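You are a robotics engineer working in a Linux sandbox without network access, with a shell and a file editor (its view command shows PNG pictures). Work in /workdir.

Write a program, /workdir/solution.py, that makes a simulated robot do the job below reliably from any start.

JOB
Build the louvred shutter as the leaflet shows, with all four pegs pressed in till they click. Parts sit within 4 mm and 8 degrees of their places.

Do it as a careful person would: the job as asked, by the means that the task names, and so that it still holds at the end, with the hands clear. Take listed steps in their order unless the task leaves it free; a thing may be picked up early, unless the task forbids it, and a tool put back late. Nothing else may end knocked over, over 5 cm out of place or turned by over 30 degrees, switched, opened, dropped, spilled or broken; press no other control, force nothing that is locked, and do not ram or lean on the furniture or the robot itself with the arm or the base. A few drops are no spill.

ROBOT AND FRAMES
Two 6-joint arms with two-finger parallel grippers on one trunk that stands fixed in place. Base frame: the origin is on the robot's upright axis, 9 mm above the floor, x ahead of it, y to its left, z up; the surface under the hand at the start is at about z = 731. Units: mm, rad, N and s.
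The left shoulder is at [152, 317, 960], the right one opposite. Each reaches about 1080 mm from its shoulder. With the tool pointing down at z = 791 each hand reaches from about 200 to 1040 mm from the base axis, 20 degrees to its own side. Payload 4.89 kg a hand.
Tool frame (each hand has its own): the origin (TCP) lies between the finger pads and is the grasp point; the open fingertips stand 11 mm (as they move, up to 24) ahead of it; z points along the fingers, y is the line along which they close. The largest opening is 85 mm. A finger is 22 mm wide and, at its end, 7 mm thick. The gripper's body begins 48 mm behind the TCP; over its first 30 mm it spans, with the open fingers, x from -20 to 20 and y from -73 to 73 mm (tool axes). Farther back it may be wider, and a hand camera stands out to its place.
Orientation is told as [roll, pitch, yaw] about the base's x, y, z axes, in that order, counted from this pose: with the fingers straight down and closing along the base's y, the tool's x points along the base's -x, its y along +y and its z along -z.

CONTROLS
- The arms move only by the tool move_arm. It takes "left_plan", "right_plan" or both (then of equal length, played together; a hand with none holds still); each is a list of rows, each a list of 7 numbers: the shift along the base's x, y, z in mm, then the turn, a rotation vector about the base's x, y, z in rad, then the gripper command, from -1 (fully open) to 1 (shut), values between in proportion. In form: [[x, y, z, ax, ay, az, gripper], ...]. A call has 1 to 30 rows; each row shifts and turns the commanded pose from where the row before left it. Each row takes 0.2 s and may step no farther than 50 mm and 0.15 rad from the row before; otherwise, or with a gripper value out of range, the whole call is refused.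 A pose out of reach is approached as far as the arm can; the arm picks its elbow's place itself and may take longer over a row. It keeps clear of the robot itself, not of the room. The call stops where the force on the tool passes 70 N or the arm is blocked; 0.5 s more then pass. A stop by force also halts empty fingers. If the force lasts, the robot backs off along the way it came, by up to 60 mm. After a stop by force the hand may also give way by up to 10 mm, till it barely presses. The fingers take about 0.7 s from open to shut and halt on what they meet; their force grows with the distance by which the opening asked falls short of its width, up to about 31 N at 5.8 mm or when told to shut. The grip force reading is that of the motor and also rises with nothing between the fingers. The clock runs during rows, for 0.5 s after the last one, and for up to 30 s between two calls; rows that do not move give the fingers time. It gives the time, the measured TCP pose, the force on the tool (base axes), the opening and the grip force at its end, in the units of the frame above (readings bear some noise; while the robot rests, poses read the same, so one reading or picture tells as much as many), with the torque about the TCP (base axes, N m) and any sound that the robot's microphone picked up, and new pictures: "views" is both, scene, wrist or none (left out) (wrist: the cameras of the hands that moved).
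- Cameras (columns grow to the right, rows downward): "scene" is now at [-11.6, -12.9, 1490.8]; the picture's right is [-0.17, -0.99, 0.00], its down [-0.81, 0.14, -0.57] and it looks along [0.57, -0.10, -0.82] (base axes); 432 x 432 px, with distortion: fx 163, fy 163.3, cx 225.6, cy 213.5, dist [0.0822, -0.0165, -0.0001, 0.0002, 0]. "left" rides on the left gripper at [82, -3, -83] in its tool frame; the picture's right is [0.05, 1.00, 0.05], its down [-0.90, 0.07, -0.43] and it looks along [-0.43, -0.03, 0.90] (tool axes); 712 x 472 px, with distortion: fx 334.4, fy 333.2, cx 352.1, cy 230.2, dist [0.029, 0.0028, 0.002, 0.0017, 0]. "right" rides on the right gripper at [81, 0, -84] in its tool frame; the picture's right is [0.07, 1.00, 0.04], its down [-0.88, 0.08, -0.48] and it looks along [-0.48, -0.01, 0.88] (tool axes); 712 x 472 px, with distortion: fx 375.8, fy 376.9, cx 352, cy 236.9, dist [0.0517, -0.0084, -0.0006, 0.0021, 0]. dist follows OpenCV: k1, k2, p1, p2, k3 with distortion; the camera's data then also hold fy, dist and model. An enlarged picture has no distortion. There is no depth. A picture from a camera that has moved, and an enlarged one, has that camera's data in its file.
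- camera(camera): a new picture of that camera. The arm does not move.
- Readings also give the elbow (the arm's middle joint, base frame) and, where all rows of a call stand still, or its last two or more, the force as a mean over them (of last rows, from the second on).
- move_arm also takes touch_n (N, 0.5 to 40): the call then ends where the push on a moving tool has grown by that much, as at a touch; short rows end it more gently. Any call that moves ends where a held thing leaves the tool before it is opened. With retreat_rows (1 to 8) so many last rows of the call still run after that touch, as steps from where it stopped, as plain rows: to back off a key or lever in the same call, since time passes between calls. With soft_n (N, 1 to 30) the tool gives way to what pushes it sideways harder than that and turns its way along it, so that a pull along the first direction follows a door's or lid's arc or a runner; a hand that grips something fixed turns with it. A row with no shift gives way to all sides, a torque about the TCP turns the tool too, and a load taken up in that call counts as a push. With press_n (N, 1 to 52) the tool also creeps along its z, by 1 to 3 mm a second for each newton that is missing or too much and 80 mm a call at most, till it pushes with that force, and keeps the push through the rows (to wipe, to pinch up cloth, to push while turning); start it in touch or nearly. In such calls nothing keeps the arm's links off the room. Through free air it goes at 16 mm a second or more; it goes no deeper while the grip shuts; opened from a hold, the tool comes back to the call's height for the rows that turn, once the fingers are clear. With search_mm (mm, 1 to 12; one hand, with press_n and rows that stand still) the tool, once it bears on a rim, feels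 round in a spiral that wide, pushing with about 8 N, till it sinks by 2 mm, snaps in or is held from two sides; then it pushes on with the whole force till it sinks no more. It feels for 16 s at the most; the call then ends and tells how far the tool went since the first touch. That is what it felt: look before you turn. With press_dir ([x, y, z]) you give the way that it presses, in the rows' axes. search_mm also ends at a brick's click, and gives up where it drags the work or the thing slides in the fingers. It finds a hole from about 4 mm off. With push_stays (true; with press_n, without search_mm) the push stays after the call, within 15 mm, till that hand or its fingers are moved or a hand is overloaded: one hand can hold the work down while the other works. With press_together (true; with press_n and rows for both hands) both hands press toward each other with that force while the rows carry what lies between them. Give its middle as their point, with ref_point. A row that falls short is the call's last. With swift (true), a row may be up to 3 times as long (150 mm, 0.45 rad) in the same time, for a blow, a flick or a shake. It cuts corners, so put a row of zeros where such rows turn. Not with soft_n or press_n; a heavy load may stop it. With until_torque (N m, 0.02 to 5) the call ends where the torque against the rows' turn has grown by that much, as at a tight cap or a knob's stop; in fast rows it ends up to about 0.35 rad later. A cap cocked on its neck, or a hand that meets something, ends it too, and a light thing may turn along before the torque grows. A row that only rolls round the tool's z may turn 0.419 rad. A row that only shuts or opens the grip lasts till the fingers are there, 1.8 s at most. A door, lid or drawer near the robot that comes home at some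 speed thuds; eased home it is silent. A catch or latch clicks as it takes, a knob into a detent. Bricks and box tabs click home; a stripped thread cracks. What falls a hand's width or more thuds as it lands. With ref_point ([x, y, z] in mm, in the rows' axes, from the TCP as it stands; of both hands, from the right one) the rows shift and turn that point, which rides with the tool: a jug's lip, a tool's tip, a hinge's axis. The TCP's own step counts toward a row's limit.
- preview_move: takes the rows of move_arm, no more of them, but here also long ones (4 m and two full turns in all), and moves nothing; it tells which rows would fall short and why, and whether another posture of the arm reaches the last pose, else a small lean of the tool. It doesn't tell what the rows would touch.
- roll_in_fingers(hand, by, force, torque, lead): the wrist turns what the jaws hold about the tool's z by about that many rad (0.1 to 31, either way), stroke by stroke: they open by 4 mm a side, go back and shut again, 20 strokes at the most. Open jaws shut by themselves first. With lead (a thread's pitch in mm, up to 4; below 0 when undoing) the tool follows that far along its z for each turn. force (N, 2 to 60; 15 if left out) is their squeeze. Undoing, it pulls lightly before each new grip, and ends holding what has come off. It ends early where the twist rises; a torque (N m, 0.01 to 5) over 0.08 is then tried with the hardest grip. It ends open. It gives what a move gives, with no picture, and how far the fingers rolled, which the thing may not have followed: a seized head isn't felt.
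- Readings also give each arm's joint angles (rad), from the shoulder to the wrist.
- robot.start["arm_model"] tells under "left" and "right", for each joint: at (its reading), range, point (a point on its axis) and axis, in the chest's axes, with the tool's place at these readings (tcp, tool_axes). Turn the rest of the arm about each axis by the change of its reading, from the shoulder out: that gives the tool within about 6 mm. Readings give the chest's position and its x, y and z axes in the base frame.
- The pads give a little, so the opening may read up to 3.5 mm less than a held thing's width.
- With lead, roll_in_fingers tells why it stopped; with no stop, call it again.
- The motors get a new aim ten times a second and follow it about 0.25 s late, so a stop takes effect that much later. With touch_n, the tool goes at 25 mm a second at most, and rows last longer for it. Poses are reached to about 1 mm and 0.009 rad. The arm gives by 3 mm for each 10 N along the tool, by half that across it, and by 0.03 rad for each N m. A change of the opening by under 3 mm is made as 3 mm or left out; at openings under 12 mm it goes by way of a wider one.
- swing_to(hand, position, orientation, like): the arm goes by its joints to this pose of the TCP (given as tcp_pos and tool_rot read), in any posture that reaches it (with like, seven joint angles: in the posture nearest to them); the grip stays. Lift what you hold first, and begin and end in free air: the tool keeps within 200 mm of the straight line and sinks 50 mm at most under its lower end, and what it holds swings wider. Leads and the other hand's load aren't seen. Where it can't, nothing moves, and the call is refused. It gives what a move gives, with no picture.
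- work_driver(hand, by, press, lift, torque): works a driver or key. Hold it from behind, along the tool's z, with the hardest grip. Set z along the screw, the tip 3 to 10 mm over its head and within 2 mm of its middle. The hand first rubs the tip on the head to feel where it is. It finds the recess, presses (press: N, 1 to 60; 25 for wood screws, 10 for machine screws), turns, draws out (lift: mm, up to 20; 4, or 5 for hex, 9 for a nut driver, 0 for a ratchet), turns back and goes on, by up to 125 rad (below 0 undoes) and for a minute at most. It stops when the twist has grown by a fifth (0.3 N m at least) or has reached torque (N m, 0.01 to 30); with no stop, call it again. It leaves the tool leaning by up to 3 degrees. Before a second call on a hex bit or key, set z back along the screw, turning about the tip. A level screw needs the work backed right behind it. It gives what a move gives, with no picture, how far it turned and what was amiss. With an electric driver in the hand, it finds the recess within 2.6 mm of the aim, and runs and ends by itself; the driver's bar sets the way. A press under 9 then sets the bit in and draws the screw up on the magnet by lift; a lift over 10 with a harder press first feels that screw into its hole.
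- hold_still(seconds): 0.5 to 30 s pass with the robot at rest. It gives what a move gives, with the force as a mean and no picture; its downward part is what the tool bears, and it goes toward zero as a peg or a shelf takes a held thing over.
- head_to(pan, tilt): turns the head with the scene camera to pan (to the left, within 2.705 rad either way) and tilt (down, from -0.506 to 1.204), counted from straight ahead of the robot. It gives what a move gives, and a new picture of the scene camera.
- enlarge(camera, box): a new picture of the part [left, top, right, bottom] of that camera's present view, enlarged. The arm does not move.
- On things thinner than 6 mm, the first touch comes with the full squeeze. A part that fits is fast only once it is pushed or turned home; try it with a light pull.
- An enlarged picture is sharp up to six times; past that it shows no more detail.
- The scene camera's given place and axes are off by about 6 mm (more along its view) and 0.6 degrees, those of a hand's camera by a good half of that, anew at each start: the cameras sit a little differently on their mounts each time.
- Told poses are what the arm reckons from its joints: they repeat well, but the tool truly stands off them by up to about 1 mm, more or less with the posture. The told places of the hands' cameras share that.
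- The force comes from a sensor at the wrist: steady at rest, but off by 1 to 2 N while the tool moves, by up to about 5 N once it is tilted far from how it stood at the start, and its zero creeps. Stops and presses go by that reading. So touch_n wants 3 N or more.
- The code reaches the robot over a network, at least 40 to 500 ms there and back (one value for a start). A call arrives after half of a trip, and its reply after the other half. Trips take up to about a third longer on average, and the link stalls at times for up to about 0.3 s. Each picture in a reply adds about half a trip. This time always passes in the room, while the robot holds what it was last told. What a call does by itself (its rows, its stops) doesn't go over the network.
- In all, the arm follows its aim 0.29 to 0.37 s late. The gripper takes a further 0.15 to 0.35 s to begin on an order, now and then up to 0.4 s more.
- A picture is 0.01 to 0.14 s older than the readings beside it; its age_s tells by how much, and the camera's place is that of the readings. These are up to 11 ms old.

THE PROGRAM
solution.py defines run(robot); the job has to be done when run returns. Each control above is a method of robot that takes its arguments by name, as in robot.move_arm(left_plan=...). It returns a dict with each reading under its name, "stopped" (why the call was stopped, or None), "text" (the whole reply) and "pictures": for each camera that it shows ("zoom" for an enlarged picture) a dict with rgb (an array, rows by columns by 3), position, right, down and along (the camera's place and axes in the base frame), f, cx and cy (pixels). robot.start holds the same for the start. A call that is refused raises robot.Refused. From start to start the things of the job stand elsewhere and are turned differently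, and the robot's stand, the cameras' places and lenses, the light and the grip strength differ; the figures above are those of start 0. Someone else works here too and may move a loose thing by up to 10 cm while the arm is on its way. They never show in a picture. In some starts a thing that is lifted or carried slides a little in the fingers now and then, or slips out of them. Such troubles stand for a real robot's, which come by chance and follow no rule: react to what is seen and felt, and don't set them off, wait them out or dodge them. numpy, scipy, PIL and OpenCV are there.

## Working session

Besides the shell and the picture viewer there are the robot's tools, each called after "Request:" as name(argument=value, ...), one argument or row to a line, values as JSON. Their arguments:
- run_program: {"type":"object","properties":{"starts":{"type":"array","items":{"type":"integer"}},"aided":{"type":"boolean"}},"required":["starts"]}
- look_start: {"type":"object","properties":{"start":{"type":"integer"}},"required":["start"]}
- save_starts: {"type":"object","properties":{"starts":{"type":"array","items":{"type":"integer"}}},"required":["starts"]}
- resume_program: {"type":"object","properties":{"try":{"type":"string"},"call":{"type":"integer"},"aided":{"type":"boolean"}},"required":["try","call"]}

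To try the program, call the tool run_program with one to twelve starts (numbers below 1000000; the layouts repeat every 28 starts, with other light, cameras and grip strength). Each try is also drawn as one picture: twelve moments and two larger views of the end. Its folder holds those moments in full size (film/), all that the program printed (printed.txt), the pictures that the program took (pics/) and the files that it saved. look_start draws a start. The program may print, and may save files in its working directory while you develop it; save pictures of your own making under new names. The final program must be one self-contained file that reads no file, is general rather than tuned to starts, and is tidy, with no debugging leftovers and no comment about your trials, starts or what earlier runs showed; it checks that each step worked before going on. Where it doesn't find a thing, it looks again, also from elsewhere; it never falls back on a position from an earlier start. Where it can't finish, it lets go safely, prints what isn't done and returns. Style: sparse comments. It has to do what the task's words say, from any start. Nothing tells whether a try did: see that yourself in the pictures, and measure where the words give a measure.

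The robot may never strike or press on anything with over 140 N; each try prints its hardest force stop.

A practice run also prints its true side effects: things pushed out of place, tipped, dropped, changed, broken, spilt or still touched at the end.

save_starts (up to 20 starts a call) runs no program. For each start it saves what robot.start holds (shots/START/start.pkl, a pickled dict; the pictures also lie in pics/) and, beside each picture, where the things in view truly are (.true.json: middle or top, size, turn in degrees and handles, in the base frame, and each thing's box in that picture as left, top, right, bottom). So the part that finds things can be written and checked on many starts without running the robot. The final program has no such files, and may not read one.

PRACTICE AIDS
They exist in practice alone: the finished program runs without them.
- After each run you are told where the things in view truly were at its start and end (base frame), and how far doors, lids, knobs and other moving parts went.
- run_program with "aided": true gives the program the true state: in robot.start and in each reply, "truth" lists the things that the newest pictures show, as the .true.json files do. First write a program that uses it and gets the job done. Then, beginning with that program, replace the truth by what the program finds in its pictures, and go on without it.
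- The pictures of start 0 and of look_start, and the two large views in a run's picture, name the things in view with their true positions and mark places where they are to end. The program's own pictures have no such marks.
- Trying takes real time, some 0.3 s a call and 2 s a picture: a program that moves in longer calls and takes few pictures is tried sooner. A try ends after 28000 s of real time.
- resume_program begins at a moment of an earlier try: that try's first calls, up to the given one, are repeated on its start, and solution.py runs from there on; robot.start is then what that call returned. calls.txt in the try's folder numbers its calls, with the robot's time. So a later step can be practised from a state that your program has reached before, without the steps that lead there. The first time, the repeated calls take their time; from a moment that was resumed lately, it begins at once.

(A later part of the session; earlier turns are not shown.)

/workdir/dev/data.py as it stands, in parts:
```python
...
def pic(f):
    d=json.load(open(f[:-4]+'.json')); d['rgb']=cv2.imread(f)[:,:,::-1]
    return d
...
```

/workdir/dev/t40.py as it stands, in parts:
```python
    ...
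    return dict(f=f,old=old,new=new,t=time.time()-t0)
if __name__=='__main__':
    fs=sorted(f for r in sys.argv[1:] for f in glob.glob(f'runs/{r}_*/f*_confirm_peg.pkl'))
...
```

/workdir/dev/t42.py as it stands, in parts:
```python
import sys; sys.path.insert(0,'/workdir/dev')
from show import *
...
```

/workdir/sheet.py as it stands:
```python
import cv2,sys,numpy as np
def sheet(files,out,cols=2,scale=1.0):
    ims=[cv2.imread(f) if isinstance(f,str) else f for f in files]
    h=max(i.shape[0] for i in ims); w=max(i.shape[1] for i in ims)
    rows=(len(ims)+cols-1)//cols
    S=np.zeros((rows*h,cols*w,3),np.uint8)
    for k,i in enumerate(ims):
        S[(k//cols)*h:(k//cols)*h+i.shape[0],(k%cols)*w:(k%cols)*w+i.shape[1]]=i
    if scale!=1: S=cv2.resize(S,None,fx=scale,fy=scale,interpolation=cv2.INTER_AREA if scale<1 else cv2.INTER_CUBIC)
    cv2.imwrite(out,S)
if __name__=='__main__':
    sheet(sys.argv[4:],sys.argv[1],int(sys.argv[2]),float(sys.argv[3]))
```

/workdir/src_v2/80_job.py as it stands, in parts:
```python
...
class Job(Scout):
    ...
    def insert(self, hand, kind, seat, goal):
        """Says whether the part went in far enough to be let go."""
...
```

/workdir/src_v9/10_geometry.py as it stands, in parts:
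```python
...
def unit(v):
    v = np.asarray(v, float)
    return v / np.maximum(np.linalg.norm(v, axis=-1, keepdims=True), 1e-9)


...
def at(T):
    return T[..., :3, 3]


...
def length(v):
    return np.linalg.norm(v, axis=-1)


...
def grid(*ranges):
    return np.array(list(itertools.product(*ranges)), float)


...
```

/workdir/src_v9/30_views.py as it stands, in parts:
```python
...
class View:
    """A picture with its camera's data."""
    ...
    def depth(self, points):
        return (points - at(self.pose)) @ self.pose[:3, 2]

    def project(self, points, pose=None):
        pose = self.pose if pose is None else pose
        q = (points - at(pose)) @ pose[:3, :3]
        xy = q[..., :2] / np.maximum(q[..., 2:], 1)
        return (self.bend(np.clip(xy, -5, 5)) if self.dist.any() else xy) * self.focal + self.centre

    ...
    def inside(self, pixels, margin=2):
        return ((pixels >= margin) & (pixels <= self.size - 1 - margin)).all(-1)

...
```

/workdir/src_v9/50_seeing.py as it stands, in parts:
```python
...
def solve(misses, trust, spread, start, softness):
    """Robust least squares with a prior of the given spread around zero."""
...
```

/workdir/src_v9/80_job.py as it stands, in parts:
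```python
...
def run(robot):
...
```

```bash
cd /workdir; cat dev/tm.py dev/cp.py; head -5 runs/036_start2058/calls.txt | cut -c1-200; sed -n 330,345p runs/036_start2058/calls.txt | cut -c1-200
```

```text
# tm.py run_start from [to] : call durations
import sys
L=[l.split() for l in open('runs/'+sys.argv[1].replace('_','_start')+'/calls.txt')]
out=[];t0=0
for l in L:
    n,t,name=int(l[0]),float(l[1]),l[3]
    if int(sys.argv[2])<=n<=int((sys.argv+[9999])[3]): out.append({'move_arm':f'{t-t0:.1f}','camera':f'C{n}','enlarge':f'E{n}'}.get(name,name))
    t0=t
print(' '.join(out))
# cp.py out.png run_start cols scale call...   : the program's own pictures by call number
import sys,glob,cv2,numpy as np
out,r,cols,sc=sys.argv[1],'runs/'+sys.argv[2].replace('_','_start'),int(sys.argv[3]),float(sys.argv[4])
calls=[int(l.split()[0]) for l in open(r+'/calls.txt') if l.split()[3] in('camera','enlarge','head_to')]
pics=sorted(glob.glob(r+'/pics/*.png'),key=lambda p:int(p.split('/')[-1].split('_')[0]))
pics=pics[len(pics)-len(calls):]
m=dict(zip(calls,pics)); T=[]
for c in [min(m,key=lambda k:abs(k-int(a)-0.1)) for a in sys.argv[5:]]:
    im=cv2.resize(cv2.imread(m[c]),(int(712*sc),int(472*sc)),interpolation=cv2.INTER_AREA)
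    cv2.putText(im,str(c),(4,16),0,0.55,(0,255,255),2); T.append(im)
while len(T)%cols: T.append(0*T[0])
cv2.imwrite(out,np.vstack([np.hstack(T[i:i+cols]) for i in range(0,len(T),cols)]))
1 1.3 s head_to
2 4.7 s move_arm
3 7.3 s move_arm
4 7.6 s enlarge
5 8.1 s enlarge
330 708.9 s move_arm
331 709.2 s camera
332 713.3 s move_arm
333 713.6 s enlarge
334 717.0 s move_arm
335 717.3 s enlarge
336 720.8 s move_arm
337 721.1 s enlarge
338 724.2 s move_arm
339 724.5 s enlarge
340 728.1 s move_arm
341 728.5 s enlarge
342 731.6 s move_arm
343 731.9 s enlarge
344 735.5 s move_arm
345 735.8 s camera
```

View /workdir/runs/036_start2058/film.png

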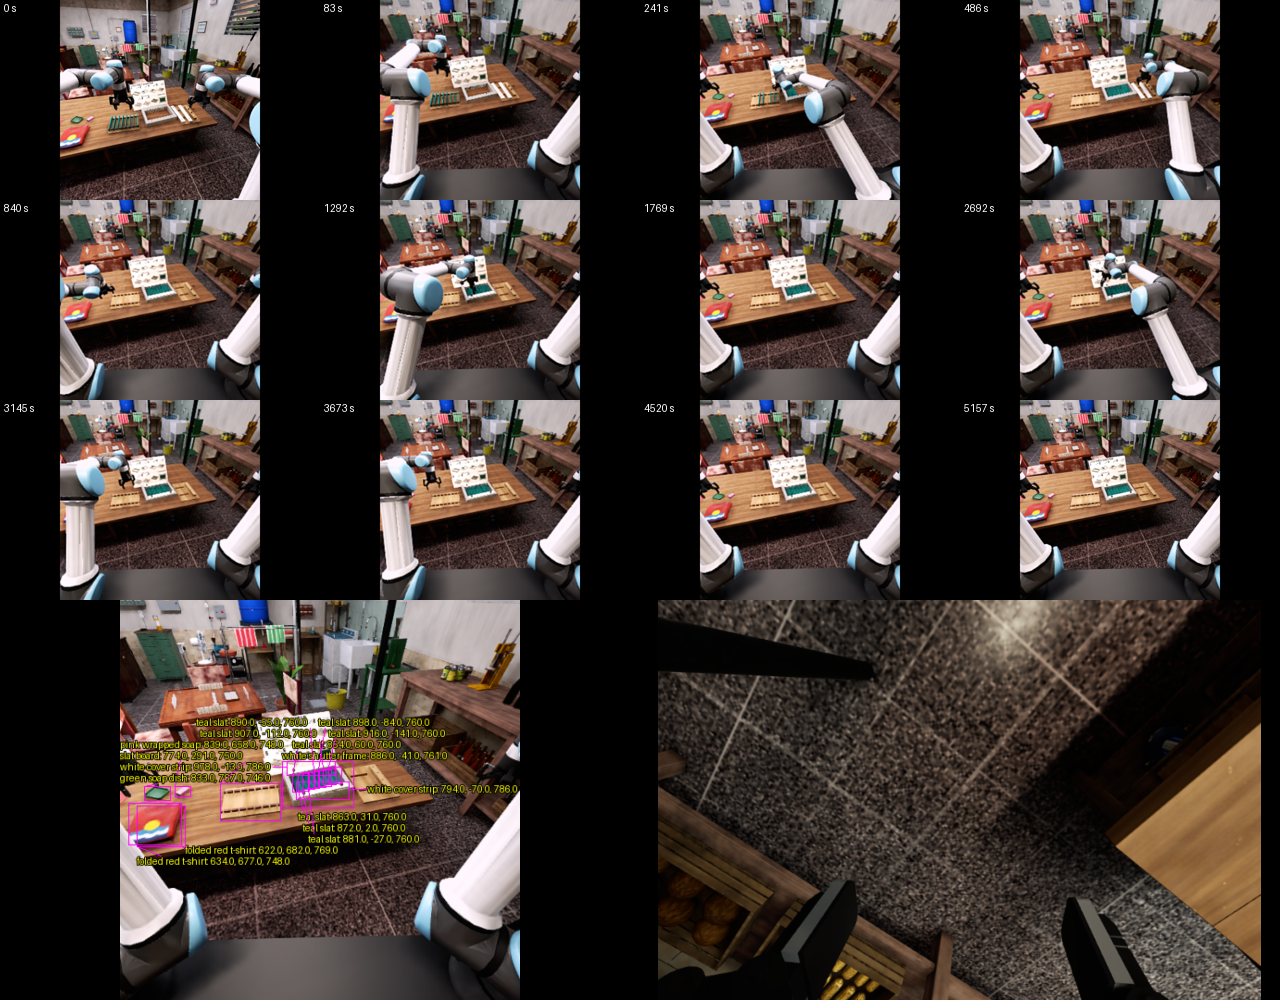

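```bash
cd /workdir && export OMP_NUM_THREADS=1 OPENBLAS_NUM_THREADS=1; ls runs/036_start2058/pics | head -5; cat > dev/at.py <<'E'
# at.py out.png run_start x y z half from to : crops of the program's pictures around a point
import sys; sys.path.insert(0,'/workdir/dev')
from data import *
def pictures(run):
    r='runs/'+run.replace('_','_start')
    calls=[int(l.split()[0]) for l in open(r+'/calls.txt') if l.split()[3] in('camera','enlarge','head_to')]
    pics=sorted(glob.glob(r+'/pics/*.png'),key=lambda p:int(p.split('/')[-1].split('_')[0]))
    return dict(zip(calls,pics[len(pics)-len(calls):]))
if __name__=='__main__':
    p=np.array(sys.argv[3:6],float); half=float(sys.argv[6]); T=[]
    for c,f in pictures(sys.argv[2]).items():
        if not int(sys.argv[7])<=c<=int(sys.argv[8]): continue
        v=View(pic(f)); q=v.project(p[None])
        if v.depth(p[None])[0]<50 or not v.inside(q)[0]: continue
        h=half*v.focal[0]/v.depth(p[None])[0]
        im=cv2.resize(cv2.getRectSubPix(cv2.imread(f),(int(2*h),int(2*h)),tuple(map(float,q[0]))),(160,160),interpolation=cv2.INTER_CUBIC)
        cv2.putText(im,f"{c} {f.split('_')[-1][0]} {length(p-at(v.pose)):.0f}",(2,12),0,.45,(0,255,255),1); T.append(im)
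    print(len(T)); T=T[:40]
    while len(T)%8: T.append(0*T[0])
    cv2.imwrite(sys.argv[1],np.vstack([np.hstack(T[i:i+8]) for i in range(0,len(T),8)]))
E
python dev/at.py v/a.png 036_2058 1077 -248 746 60 0 700
```

```text
000_left.json
000_left.png
000_right.json
000_right.png
000_scene.json
72
```

View /workdir/v/a.png

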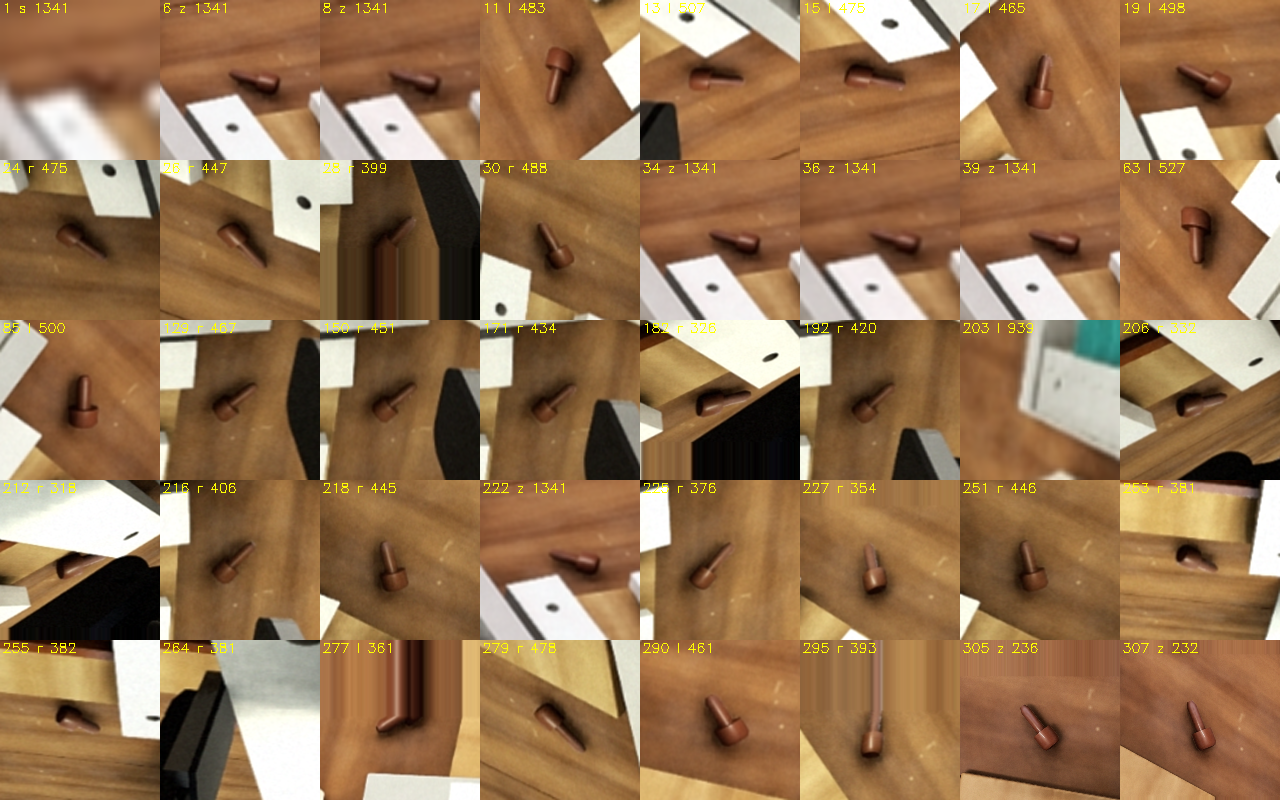

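```bash
cd /workdir && export OMP_NUM_THREADS=1 OPENBLAS_NUM_THREADS=1; python dev/tm.py 036_2058 285 345; python dev/cp.py v/a.png 036_2058 5 0.36 290 295 297 299 301 303 305 307 309 311 313 315 317 319 321 323 325 327 329 331;  python dev/at.py v/b.png 036_2058 981 -458 746 110 200 420
```

```text
1.2 1.8 1.6 7.0 2.6 C290 2.2 C292 6.7 3.8 C295 3.6 E297 3.4 E299 3.4 E301 3.4 E303 3.8 E305 3.3 E307 3.9 E309 3.1 E311 13.7 E313 1.9 E315 2.3 2.9 2.0 2.1 E320 3.1 6.0 C323 2.0 C325 2.9 E327 3.1 C329 2.8 C331 4.1 E333 3.4 E335 3.5 E337 3.1 E339 3.6 E341 3.1 E343 3.6 C345
31
```

View /workdir/v/a.png

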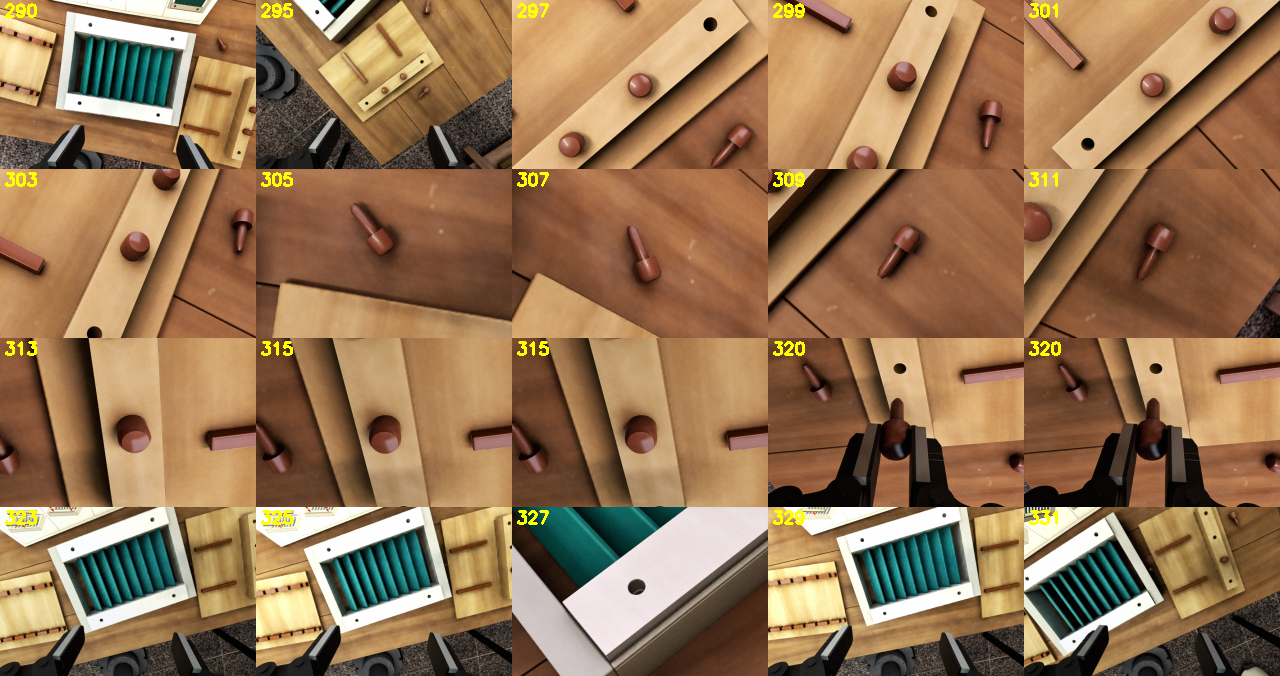

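View /workdir/v/b.png

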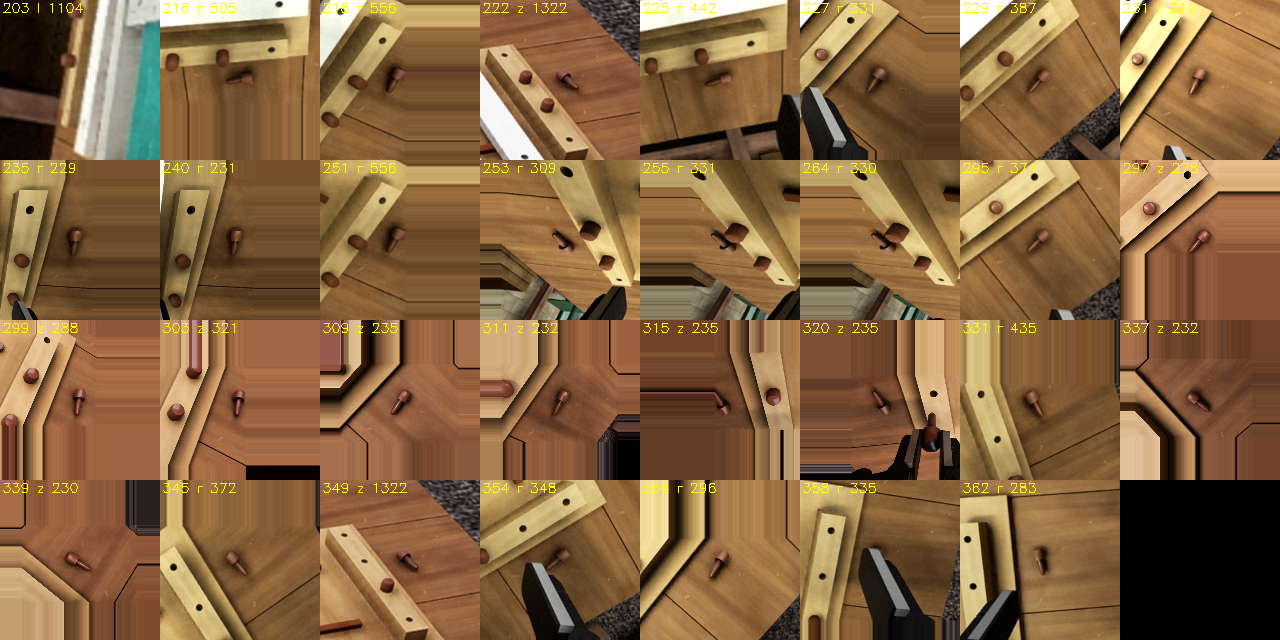

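```bash
cd /workdir && export OMP_NUM_THREADS=1 OPENBLAS_NUM_THREADS=1; python dev/tm.py 036_2058 345 420; python dev/cp.py v/a.png 036_2058 2 0.95 290 323 329 331 349 350
```

```text
C345 8.0 E347 E348 E349 E350 9.8 E352 4.7 C354 3.6 C356 4.0 C358 4.2 C360 4.3 C362 4.2 C364 4.9 C366 3.9 C368 4.2 C370 5.7 C372 3.6 C374 4.1 C376 6.6 C378 4.0 C380 4.3 C382 4.0 C384 3.7 C386 4.4 C388 4.0 C390 3.4 C392 4.3 C394 5.1 E396 7.6 4.2 E399 3.5 E401 13.0 E403 2.0 E405 2.4 2.8 1.8 2.2 E410 4.5 C412 7.2 2.4 E415 4.9 E417 4.6 C419 E420
```

View /workdir/v/a.png

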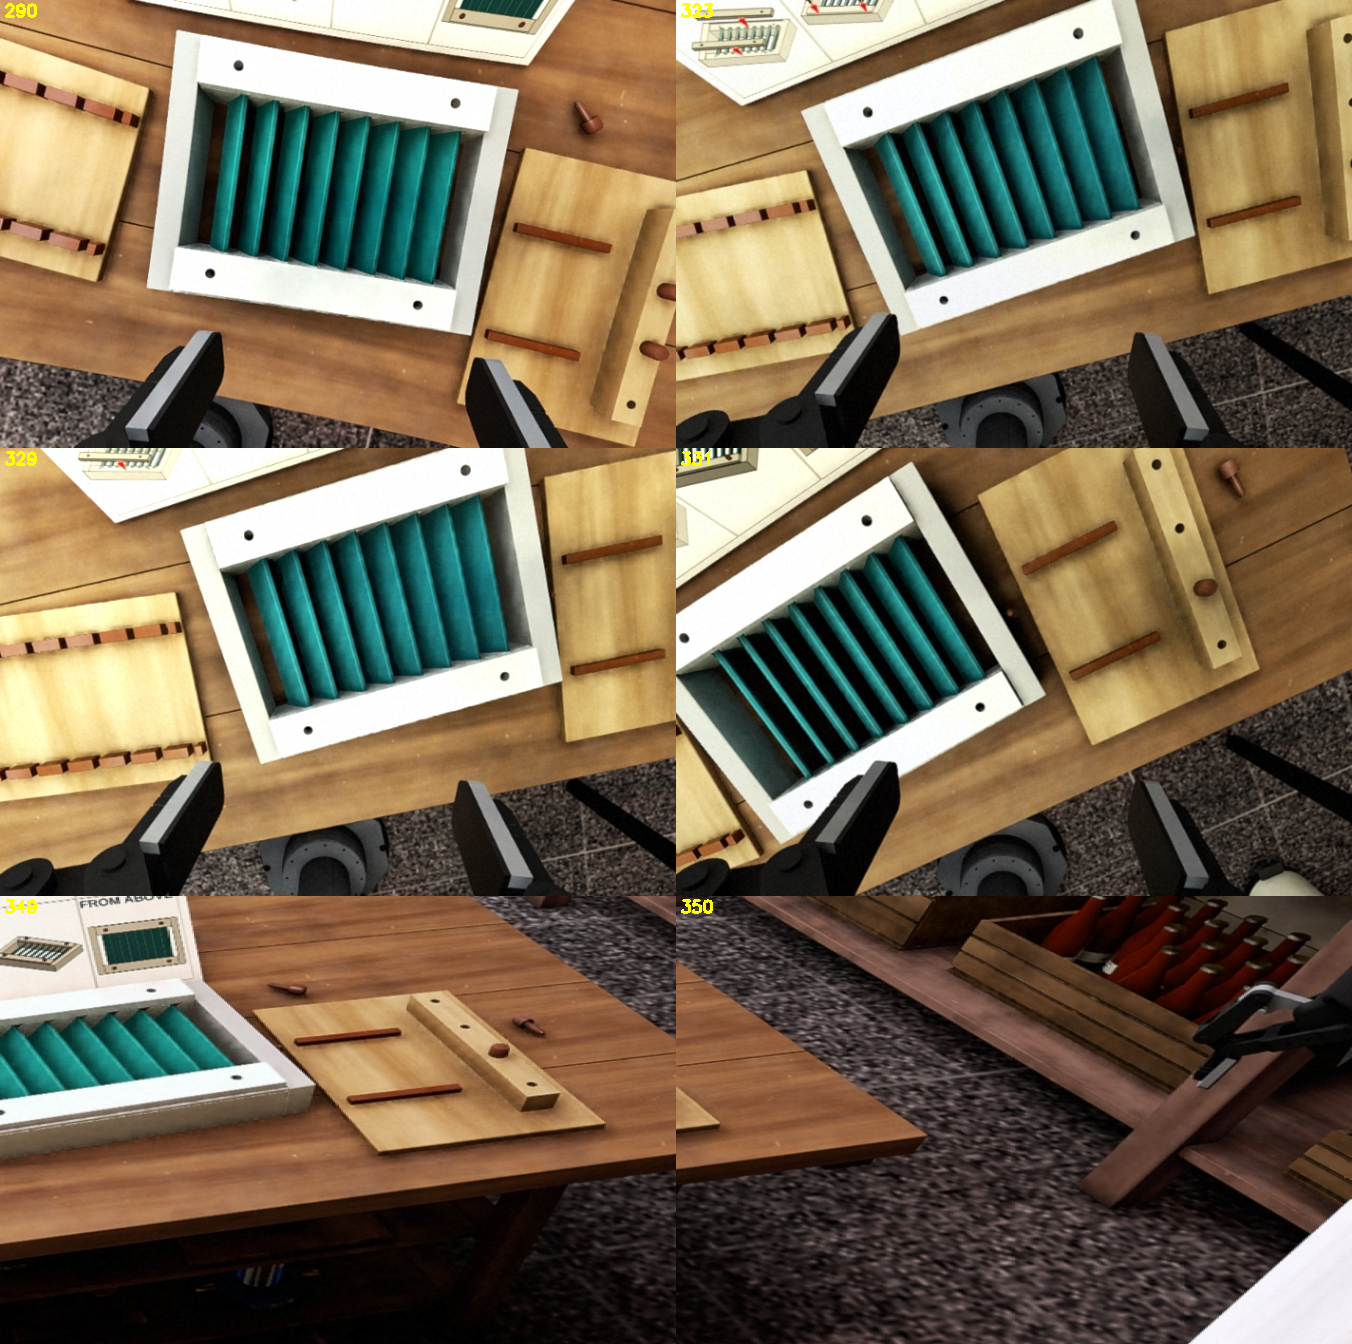

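```bash
cd /workdir && export OMP_NUM_THREADS=1 OPENBLAS_NUM_THREADS=1; sed -n '/^class View/,/^class /p' src/*.py | head -70; python - <<'E'
import sys; sys.path.insert(0,'dev')
from at import *
P=pictures('036_2058'); A=np.zeros((3,3)); b=np.zeros(3)
for c,px in((331,((1010-676)/.95,(612-448)/.95)),(323,((1180-676)/.95,148/.95))):
    v=View(pic(P[c])); g=grid(np.arange(850,1050,.5),np.arange(-300,-150,.5),(770,)); k=length(v.project(g)-px).argmin(); d=unit(g[k]-at(v.pose)); M=np.eye(3)-np.outer(d,d); A+=M; b+=M@g[k]; print(g[k])
print(np.linalg.solve(A,b))
E
```

```text
class View:
    """A picture with its camera's data."""

    def __init__(self, picture):
        self.image = np.asarray(picture["rgb"], np.float32)
        u, _, v = np.linalg.svd(np.stack([picture[k] for k in ("right", "down", "along")], 1))
        self.told = shift(picture["position"])
        self.told[:3, :3] = u @ v
        self.pose = self.told
        self.focal = np.array([picture["f"], picture.get("fy", picture["f"])], float)
        self.centre = np.array([picture["cx"], picture["cy"]], float)
        self.dist = np.array(picture.get("dist", np.zeros(5)), float)
        self.size = np.array(self.image.shape[1::-1])
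        self.blinds = []

    def bend(self, xy):
        k1, k2, p1, p2 = self.dist[:4]
        x, y = xy[..., 0], xy[..., 1]
        r = np.minimum(x * x + y * y, 3.0)
        gain = 1 + k1 * r + k2 * r * r
        return np.stack([x * gain + 2 * p1 * x * y + p2 * (r + 2 * x * x),
                         y * gain + p1 * (r + 2 * y * y) + 2 * p2 * x * y], -1)

    def depth(self, points):
        return (points - at(self.pose)) @ self.pose[:3, 2]

    def project(self, points, pose=None):
        pose = self.pose if pose is None else pose
        q = (points - at(pose)) @ pose[:3, :3]
        xy = q[..., :2] / np.maximum(q[..., 2:], 1)
        return (self.bend(np.clip(xy, -5, 5)) if self.dist.any() else xy) * self.focal + self.centre

    def pixel_mm(self, point):
        return max(self.depth(point), 20) / self.focal[0]

    def inside(self, pixels, margin=2):
        return ((pixels >= margin) & (pixels <= self.size - 1 - margin)).all(-1)

    def sees(self, points, others=()):
        seen = self.inside(self.project(points)) & (self.depth(points) > 20)
        seen[seen] = ~hidden(points[seen], at(self.pose), self.blinds, 1.5) & ~hidden(points[seen], at(self.pose), others)
        return seen

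    def sample(self, pixels, image=None):
        image = self.image if image is None else image
        flat = np.asarray(pixels, np.float32).reshape(-1, 2)
        padded = np.concatenate([flat, np.zeros((1024 - len(flat) % 1024, 2), np.float32)]).reshape(-1, 1024, 2)
        values = cv2.remap(image, padded, None, cv2.INTER_LINEAR, borderMode=cv2.BORDER_REPLICATE)
        return values.reshape((-1,) + image.shape[2:])[:len(flat)].reshape(np.shape(pixels)[:-1] + image.shape[2:])


# ------------------------------------------------------------------ shapes

def ramp(v, low, high):
    return np.clip((v - low) / (high - low), 0, 1)


def white(rgb):
    top = rgb.max(-1) + 1
    return ramp(rgb.min(-1) / top, 0.52, 0.74) * 1.25 * np.log(np.maximum(top / 50, 1))


def teal(rgb):
    cool = rgb[..., 1:].min(-1)
    return ramp((cool - rgb[..., 0]) / (rgb.max(-1) + 12), 0.13, 0.3)


def reddish(rgb):
    r, g, b = np.moveaxis(rgb, -1, 0) + 10
    return 4 * np.log(np.maximum(r / g / 1.25, 1)) * ramp((g - b + 6) / (abs(r - b) + 6), -0.02, 0.06)
[ 900.  -210.5  770. ]
[ 901.5 -211.5  770. ]
[ 900.73 -210.39  772.16]
```

```bash
cd /workdir && export OMP_NUM_THREADS=1 OPENBLAS_NUM_THREADS=1; python dev/at.py v/b.png 036_2058 900.7 -210.4 760 45 280 560; sed -n 1,330p src/80_job.py
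```

```text
32
# ---------------------------------------------------------------------- job

def bare_rail(views, seat):
    """How well the frame's own holes show under a strip's seat."""
    return fit(views, LAID_STRIP, seat @ shift(-12 * Z), ON_RAIL, 1.5)[1]


class Job(Scout):
    def effort(self, hand, poses, ways, opening, boxes):
        """The cost of working at each pose and leaving it by its way; infinite where that can't be done."""
        stages = np.array([shift(share * ways) @ poses for share in (0, 0.15, 0.4, 1)])
        reach = hand.linkage.spare_reach(stages).min(0)
        gap = np.where(reach > 0, 60.0, 0.0)
        for stage in stages:
            free = gap > 0
            if free.any():
                gap[free] = np.minimum(gap[free], hand.gap(stage[free], opening, boxes))
        return np.where(gap > 0, 4 * (1 + poses[..., 2, 2]) + 1 / (abs(gap) + 1) + 15 / (abs(reach) + 8), np.inf)

    def taking(self, hand, kind, part):
        """The cost of picking a part up, by flip and grasp. It is higher where the fingers have little play."""
        poses = part.pose @ kind.flips[:, None] @ kind.grasps
        costs = np.full(poses.shape[:2], np.inf)
        for width in set(kind.widths):
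            some = np.tile(kind.widths == width, (len(poses), 1))
            for play, surcharge in ((4, 8), (8, 2), (14, 0)):
                efforts = self.effort(hand, poses[some], upward(poses[some]), width + play, self.obstacles(part))
                costs[some] = np.minimum(costs[some], efforts + surcharge)
                some[some] = np.isfinite(efforts)
        for grip in self.grips:
            near, alike = length(at(poses) - at(grip)) / 30, length(poses[..., :3, 2] - grip[:3, 2]) / 0.2
            costs += np.exp(-near ** 2) * (3 + 8 * np.exp(-alike ** 2))
        return costs + kind.costs

    def homing(self, hand, kind, seat, grasps):
        """For each grasp: the least cost of bringing the part to a seat, and where to let go, in the seat's axes."""
        goals = (shift(np.outer(kind.shorts, Z))[:, None] @ kind.flips).reshape(-1, 4, 4)
        seat = self.frame.pose @ seat
        costs = self.effort(hand, seat @ goals[:, None] @ grasps, kind.way_out(seat, goals[:, None]), kind.width + 7, self.obstacles())
        costs = self.varied(costs + 1.5 * goals[:, 2, 3:] / kind.shorts.max())
        return costs.min(0), goals[costs.argmin(0)]

    def reaches(self, hand, kind, seat):
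        return np.isfinite(self.homing(hand, kind, seat, kind.grasps[kind.widths == kind.width][::3])[0]).any()

    def prospects(self, hand, kind, seat):
        """For each grasp: the cost of going on to a seat, by way of the other hand if need be."""
        marks, fitting = place(inv(kind.grasps), kind.marks), kind.widths == kind.width
        blind = ~(hand.camera.frames(marks, kind.width) & (marks[..., 0] > -30)).any(1)
        crowding = length(place(kind.grasps, -60 * Z)[:, :2]) < 45
        costs = HANDOVER * (1 if self.reaches(self.other(hand), kind, seat) else 2) + 4.0 * crowding + 7 * fitting
        costs[fitting] = np.minimum(self.homing(hand, kind, seat, kind.grasps[fitting])[0], costs[fitting])
        return costs + 3 * blind

    def in_the_way(self, part):
        return self.over_frame(at(part.pose)) or part.pose[2, 3] > self.table + 40

    def plan_pick(self, kind, seats):
        """Shares the parts among the open seats, and gives hand, part and grasp for the first."""
        parts = self.of_kind(kind.shape)
        if not parts:
            raise Setback(f"no {kind.name} was found")
        taking = self.varied(np.array([[self.taking(hand, kind, part) for part in parts] for hand in self.hands]))
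        onward = np.array([[self.prospects(hand, kind, seat) for seat in seats[:len(parts)]] for hand in self.hands])
        table = np.minimum((onward[:, :, None] + taking.min(2)[:, None]).min((0, 3)), 100)
        table[0] = np.where(table[0] < 100, table[0] - [200 * self.in_the_way(part) for part in parts], 1000)
        p = linear_sum_assignment(table)[1][0]
        costs = taking[:, p] + onward[:, :1]
        h, flip, grasp = np.unravel_index(costs.argmin(), costs.shape)
        if np.isinf(costs.min()):
            self.free_up(kind, parts[p])
            raise Setback(f"no {kind.name} can be gripped")
        parts[p].pose = parts[p].pose @ kind.flips[flip]
        return self.hands[h], parts[p], grasp

    def close_views(self, camera, shape, pose):
        return [camera.zoom(at(pose), 45) if shape is PEG else camera.look()]

    def roomy_opening(self, hand, poses, width, plays, boxes):
        """The widest opening that leaves about as much room outside the fingers as between them."""
        roomy = (play for play in plays if hand.gap(poses, min(width + play + min(play, 6), WIDEST), boxes).min() > 0)
        return min(width + next(roomy, plays[-1]), WIDEST)

    def grip(self, hand, target, width, way, boxes):
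        hand.asked = self.roomy_opening(hand, shift(np.outer((0, 0.1, 0.3, 0.6), way)) @ target, width, (18, 12, 8, 6, 4), boxes)
        hand.way_out = way
        for aside in np.outer((0, 0.3, -0.3), min(hand.asked - width, 8) * Y):
            hand.line(shift(0.55 * way) @ target @ shift(aside), 10, 3)
            if hand.feel(target @ shift(aside), 5) < (1.8 if width == STRIPS.width else 3.5) or not hand.touched:
                break
        else:
            raise Setback("the fingers met something")
        if hand.touched:
            hand.line(shift(Z) @ hand.pose)
        hand.jaws(0)
        if not -3.5 < hand.opening - width < 2:
            hand.jaws(max(width, hand.opening) + 6)
            raise Setback("the grip missed")

    def close_in(self, hand, part, grasp, width):
        """Brings the hand near a part and finds just how that lies."""
        shape, boxes, others = part.shape, self.obstacles(part), self.boxes(part)
        stand_off = shift(upward(part.pose @ grasp)) @ part.pose @ grasp
        opening = self.roomy_opening(hand, stand_off[None], width, (WIDEST, 30, 10), boxes)
        beside = shift(10 * Z) @ stand_off @ shift(np.outer((-40, 40), Y))
        costs = self.effort(hand, beside, 0 * Z, opening, boxes)
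        views = []
        for pose in [beside[costs.argmin()]] * int(np.isfinite(costs.min())) + [stand_off]:
            self.go(hand, pose, opening)
            views += self.close_views(hand.camera, shape, part.pose)
        guesses = [part.pose, *(part.pose @ shift(k * end) for k in (9, 18, 27) for end in shape.ends)]
        lies_flat = shape is SLAT and abs(part.pose[2, 0]) > 0.999
        spread = sliding(shape, part.pose[2, :3], 3, 0.1 if lies_flat else 0.6)
        pose, support = max((best_fit(views, shape, guesses, spread, reach, others, 0.6) for reach in (5, 2)), key=lambda pair: pair[1])
        if support < 0.6 and len(views) > 1 and shape is not PEG:
            free = best_fit(views, shape, shift(4 * Z) @ guesses, (5, 5, 5, 0.1, 0.1, 0.1), 9)
            pose, support = free if free[1] > 0.62 else (pose, support)
        if support < 0.4 - 0.04 * min(self.setbacks, 3):
            raise Setback("the part is not where it was")
        part.pose = pose

    def pick(self, kind, seats):
        for _ in range(2):
            hand, part, g = self.plan_pick(kind, seats)
            planned = place(part.pose, kind.shape.hull)
            self.close_in(hand, part, kind.grasps[g], kind.widths[g])
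            if abs(place(part.pose, kind.shape.hull) - planned)[:, 2].max() < 5:
                break
        target = part.pose @ kind.grasps[g]
        self.grips.append(target)
        self.grip(hand, target, kind.widths[g], upward(target), self.obstacles(part))
        hand.take(part, kind.widths[g])
        self.loose.remove(part)
        hand.back_out()
        return hand

    def haul(self, part, move):
        """Slides the frame or a board over the table by one of its rails."""
        for hand in self.laden():
            self.park(hand)
        free = [hand for hand in self.hands if not hand.load]
        if part is self.frame:
            self.view_frame(hands=free)
        elif not self.find_board([self.peer(self.above(at(part.pose), 50), 300, hands=free).look()], part.shape, at(part.pose)):
            raise Setback("the board is not where it was")
        grasps, costs, (width, *_) = map(np.concatenate, zip(*HANDLES[part.shape]))
        poses = part.pose @ grasps
        boxes = [box for box in self.obstacles() if 2 * box.half[:2].min() != width]
        costs = costs + [sum(self.effort(hand, shift(k * move) @ poses, 60 * Z, width + 12, boxes * (1 - k)) for k in (0, 1))
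                         for hand in free]
        if np.isinf(costs.min()):
            raise Setback("no rail can be gripped")
        h, k = np.unravel_index(costs.argmin(), costs.shape)
        hand = free[h]
        self.go(hand, shift(60 * Z) @ poses[k], width + 18)
        self.grip(hand, poses[k], width, 60 * Z, boxes)
        start = at(hand.pose)
        hand.feel(shift(move) @ hand.pose, 20)
        move = (at(hand.pose) - start) * (1, 1, 0)
        part.pose, self.hauled[part] = shift(move) @ part.pose, self.hauled.get(part, 0) + move
        hand.jaws(width + 12)
        hand.back_out()

    def budge(self, part, toward=None):
        """Hauls a thing a little way: toward the nearer shoulder, if no other way is given."""
        if toward is None:
            toward = min((hand.linkage.shoulder - at(part.pose) for hand in self.hands), key=length)
        moves = turn(Z, (0, 0.3, -0.3, 0.6, -0.6))[:, :3, :3] @ unit(toward * (1, 1, 0)) * 40
        rims = place(shift(moves) @ part.pose, part.shape.hull)
        free = clearance(rims, np.zeros(rims.shape[1]), self.boxes(part, *self.loose, *self.built)) > 3
        free &= length(self.hauled.get(part, 0) + moves) < 125
        if free.any():
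            self.haul(part, moves[free.argmax()])

    def fingertips_on(self, spots, move, boxes):
        """The hand and pose that best bring the shut fingertips down on one of some spots, to go on by a move."""
        poses = (spots[:, None, None] @ headings(0, 15)[:, None] @ PRESSES).reshape(-1, 4, 4)
        costs = self.varied(np.array([sum(self.effort(hand, shift(k * move) @ poses, 40 * Z, 0, boxes) for k in (0, 1)) / 2
                                      + 0.1 * abs(hand.linkage.posture(poses)[:, 5]) + length(at(hand.pose) - at(spots[0])) / 5000
                                      for hand in self.hands]))
        h, k = np.unravel_index(costs.argmin(), costs.shape)
        return (self.hands[h], poses[k]) if np.isfinite(costs.min()) else (None, None)

    def drag(self, kind, part):
        """Draws a part that can't be gripped to where it can, with the fingertips on its top. Tells whether it did."""
        start, boxes, body = part.pose, self.obstacles(part), part.boxes()[-1]
        hull, lengthwise = place(start, kind.shape.hull), start[:3, :3] @ np.subtract(*kind.marks)
        moves = DRAGS @ turn(Z, -heading(lengthwise))[:3, :3]
        room = clearance(hull + (np.linspace(0, 1, 8)[:, None, None] * moves)[:, :, None], np.zeros(len(hull)), boxes)
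        free = (room.min(0) > min(room[0, 0], 0) - 2.5) & [self.inland(at(start) + move) > 0 for move in moves]
        top = at(body.pose) + Z / (abs(body.pose[2, :3]) / body.half).max()
        spots = flat_pose(top + np.outer((0, 0.2, -0.2), lengthwise * (kind is not PEGS)), heading(lengthwise))
        for move in moves[free]:
            part.pose = shift(move) @ start
            if min(self.taking(hand, kind, part).min() for hand in self.hands) < 30:
                hand, pose = self.fingertips_on(spots, move, boxes)
                if hand:
                    self.go(hand, shift(35 * Z) @ pose, 0)
                    hand.way_out = 50 * Z
                    hand.feel(shift(-15 * Z) @ pose)
                    hand.line(shift(move + 5 * unit(move)) @ hand.pose, 5, press_n=6, press_dir=[0, 0, -1])
                    return True
        part.pose = start
        return False

    def free_up(self, kind, part):
        """Moves a part that can't be gripped, or else the board that it lies on or beside."""
        racked = kind is SLATS and abs(part.pose[2, 2]) > 0.9 and part.pose[2, 3] > self.table + 25
        if not racked and self.drag(kind, part):
            return
        for board in (self.fixtures[shape] for shape in (RACK, TRAY) if shape in self.fixtures):
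            apart = board.boxes()[0].distance(self.above(at(part.pose), 5))
            if apart < 40:
                self.budge(board, at(board.pose) - at(part.pose) if apart > 0 else None)

    def refine_hold(self, hand, views, pose, play, wobble):
        """Gives the hold that the hand's own views show near a pose, and its support."""
        spread = sliding(hand.load, hand.hold[1, :3], play, wobble)
        found = [fit(views, hand.load, pose, spread, reach, self.boxes()) for reach in (1.2, 4)]
        holds = [(inv(hand.pose) @ pose, support) for pose, support in found]
        return max((pair for pair in holds if hand.could_hold(pair[0])), key=lambda pair: pair[1], default=(inv(hand.pose) @ pose, 0))

    def measure_hold(self, hand, views):
        """Finds how the part sits in the fingers, from the views of this hand and the other."""
        shape, others = hand.load, self.boxes()
        spread = sliding(shape, hand.hold[1, :3], 8, 1.5)
        found = best_fit(views, shape, hand.pose @ SLIDES @ hand.squared(hand.hold), spread, 7, others)
        slid = [found[0] @ shift(k * end) for k in (15, 30, 45) for end in shape.ends if found[1] < 0.6]
        pose, support = ranked(views, shape, [found, *(fit(views, shape, pose, spread, 7, others) for pose in slid)], others)[0]
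        if support < 0.3:
            raise OutOfSight("the part does not show in the fingers")
        hand.hold = self.refine_hold(hand, views[:1], hand.pose @ hand.squared(inv(hand.pose) @ pose), 0.6, 0.3)[0]

    def check_hold(self, hand, least=0.55):
        """Looks at the held part, and has the other hand look too if it seems to have slid."""
        shape, thought = hand.load, hand.pose @ hand.hold
        views = self.close_views(hand.camera, shape, thought)
        hold, support = self.refine_hold(hand, views, thought, 1.5, 0.6)
        if support > least and length(place(hold, shape.hull) - place(hand.hold, shape.hull)).max() < 3:
            hand.hold = hold
            return views
        witness, closing = self.other(hand), hand.pose[:3, 1]
        sight = closing * np.sign(closing[:2] @ (at(thought) - witness.linkage.shoulder)[:2]) - 0.7 * Z
        try:
            second = self.close_views(self.peer(at(thought), 300, sight, hands=[witness]), shape, thought)
        except OutOfSight:
            second = [self.scene.zoom(at(thought), 150)]
        self.park(witness)
        self.measure_hold(hand, views + second)
        return views

    def plan_handover(self, giver, kind, seat):
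        """Gives the part's pose, and flip and grasp for the other hand."""
        taker, backs = self.other(giver), shift(np.outer((0, -15, -35, -60), Z))
        grasps = (kind.flips[:, None] @ kind.grasps).reshape(-1, 4, 4)
        widths = np.tile(kind.widths, len(kind.flips))
        costs = np.tile(kind.costs + self.prospects(taker, kind, seat), len(kind.flips))
        body = [box.moved(inv(giver.hold) @ back) for box in (*hand_boxes(giver.width), *hand_boxes(giver.width + 8), CAMERA_BODY) for back in backs[::2]]
        for width in set(widths):
            points, radii = hand_spheres(width + 12)
            room = clearance(place(grasps[widths == width] @ backs[:, None], points), radii, body).min(0)
            costs[widths == width] += np.where(room > 3, 15 / np.maximum(room, 1), np.inf)
        costs[(widths == giver.width) & (widths != kind.width)] = np.inf
        best = np.argsort(costs)[:80]
        angles = grid(np.arange(-0.9, 0.7, 0.3), giver.linkage.side * np.arange(-1.0, -0.3, 0.2), np.arange(-2.8, 2.9, 0.35))
        spots = grid((650, 780), (-250, 0, 250), self.table + np.array((90, 135, 200)))
        risks = spots[:, 2] / 70 + 2 * self.over_frame(spots) + [max(2 - self.inland(spot) / 40, 0) for spot in spots]
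        poses = np.concatenate([self.attitudes(giver, spot, angles) @ giver.hold for spot in spots])
        poses[:, :3, 3] = np.repeat(spots, len(angles), 0)
        reached = giver.linkage.spare_reach(poses @ inv(giver.hold) @ backs[::3, None]).min(0) > 5
        poses, risks = poses[reached], np.repeat(risks, len(angles))[reached]
        gives, takes = poses @ inv(giver.hold), poses[:, None] @ grasps[best]
        total = costs[best] + (4 * (1 + gives[:, 2, 2]) ** 2 + risks)[:, None] + 4 * (1 + takes[..., 2, 2]) ** 2
        total += 2 * taker.linkage.side * takes[..., 1, 2]
        total[taker.linkage.spare_reach(takes @ backs[::3, None, None]).min(0) < 5] = np.inf
        order = np.argsort(self.varied(total), None)[:np.isfinite(total).sum()]
        for i, j in zip(*np.unravel_index(np.r_[order[:400], order[400::len(order) // 400 + 1]], total.shape)):
            if giver.gap(gives[i] @ backs, giver.width, self.obstacles(), True).min() > 15 \
                    and taker.gap(takes[i, j] @ backs, widths[best[j]] + 18, self.obstacles() + giver.arm_boxes(gives[i])).min() > 15:
                return poses[i], *divmod(best[j], len(kind.grasps))
        raise Setback(f"the {kind.name} can't be handed over")

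    def hand_over(self, giver, kind, seat):
        taker = self.other(giver)
        pose, flip, g = self.plan_handover(giver, kind, seat)
        self.go(giver, pose @ inv(giver.hold))
        giver.hold = giver.hold @ kind.flips[flip]
        target = giver.pose @ giver.hold @ kind.grasps[g]
        way = -60 * target[:3, 2]
        taker.asked = kind.widths[g] + 18
        self.travel(taker, shift(way) @ target)
        self.measure_hold(giver, [view for hand in (giver, taker) for view in self.close_views(hand.camera, kind.shape, pose)])
        self.grip(taker, giver.pose @ giver.hold @ kind.grasps[g], kind.widths[g], way, giver.blinds())
        taker.take(Part(kind.shape, giver.pose @ giver.hold), kind.widths[g])
        taker.way_out, giver.way_out = None, -60 * giver.pose[:3, 2]
        giver.release(10)
        giver.back_out()
        return taker

    def lay_down(self, hand, seats):
        """Lays a badly held peg on a bare board and picks again. Gives the hand that then has it, or None."""
        for board in self.fixtures.keys() & (RACK, TRAY):
            spot = self.above(at(self.fixtures[board].pose), 18.5)
            lying = shift(spot) @ headings(0, 20, 100, heading(hand.linkage.shoulder - spot)) @ turn(Y, np.pi / 2)
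            poses = (lying[:, None] @ PEGS.flips @ inv(hand.hold)).reshape(-1, 4, 4)
            costs = self.effort(hand, poses, 60 * Z, hand.width + 10, self.obstacles())
            if np.isfinite(costs.min()) and all(length(at(part.pose) - spot) > 55 for part in self.loose):
                self.go(hand, shift(40 * Z) @ poses[costs.argmin()])
                hand.way_out = 60 * Z
                hand.feel(poses[costs.argmin()])
                self.loose.append(Part(PEG, hand.pose @ hand.hold))
                hand.release(10)
                hand.back_out()
                return self.pick(PEGS, seats)
        return None

    def ease_in(self, hand, seat, goal, end, brink, bite, aside):
        """Leads a part that barely fits between two stops in by one end, sets that to its stop and lowers the other."""
        flip = shift(-at(goal)) @ goal @ inv(hand.hold)

        def leaning(lead, along, short):
            return seat @ shift(along * lead + aside + short * Z) @ turn(np.cross(Z, lead), bite / length(end)) @ flip

        def merit(lead):
            return min(hand.linkage.spare_reach(leaning(lead, -3, brink)), 5) + lead @ flip[:3, 0]

        lead = max((unit(end), -unit(end)), key=merit)
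        hand.line(leaning(lead, -3, brink + bite + 5), 10)
        level = seat @ shift(0.5 * lead + aside + max(brink - bite - 1, goal[2, 3]) * Z) @ flip
        return hand.feel(leaning(lead, -3, brink), 5) < 4 and hand.feel(leaning(lead, 1.2, brink), 6) < 3 and hand.feel(level, 8) < 4
```

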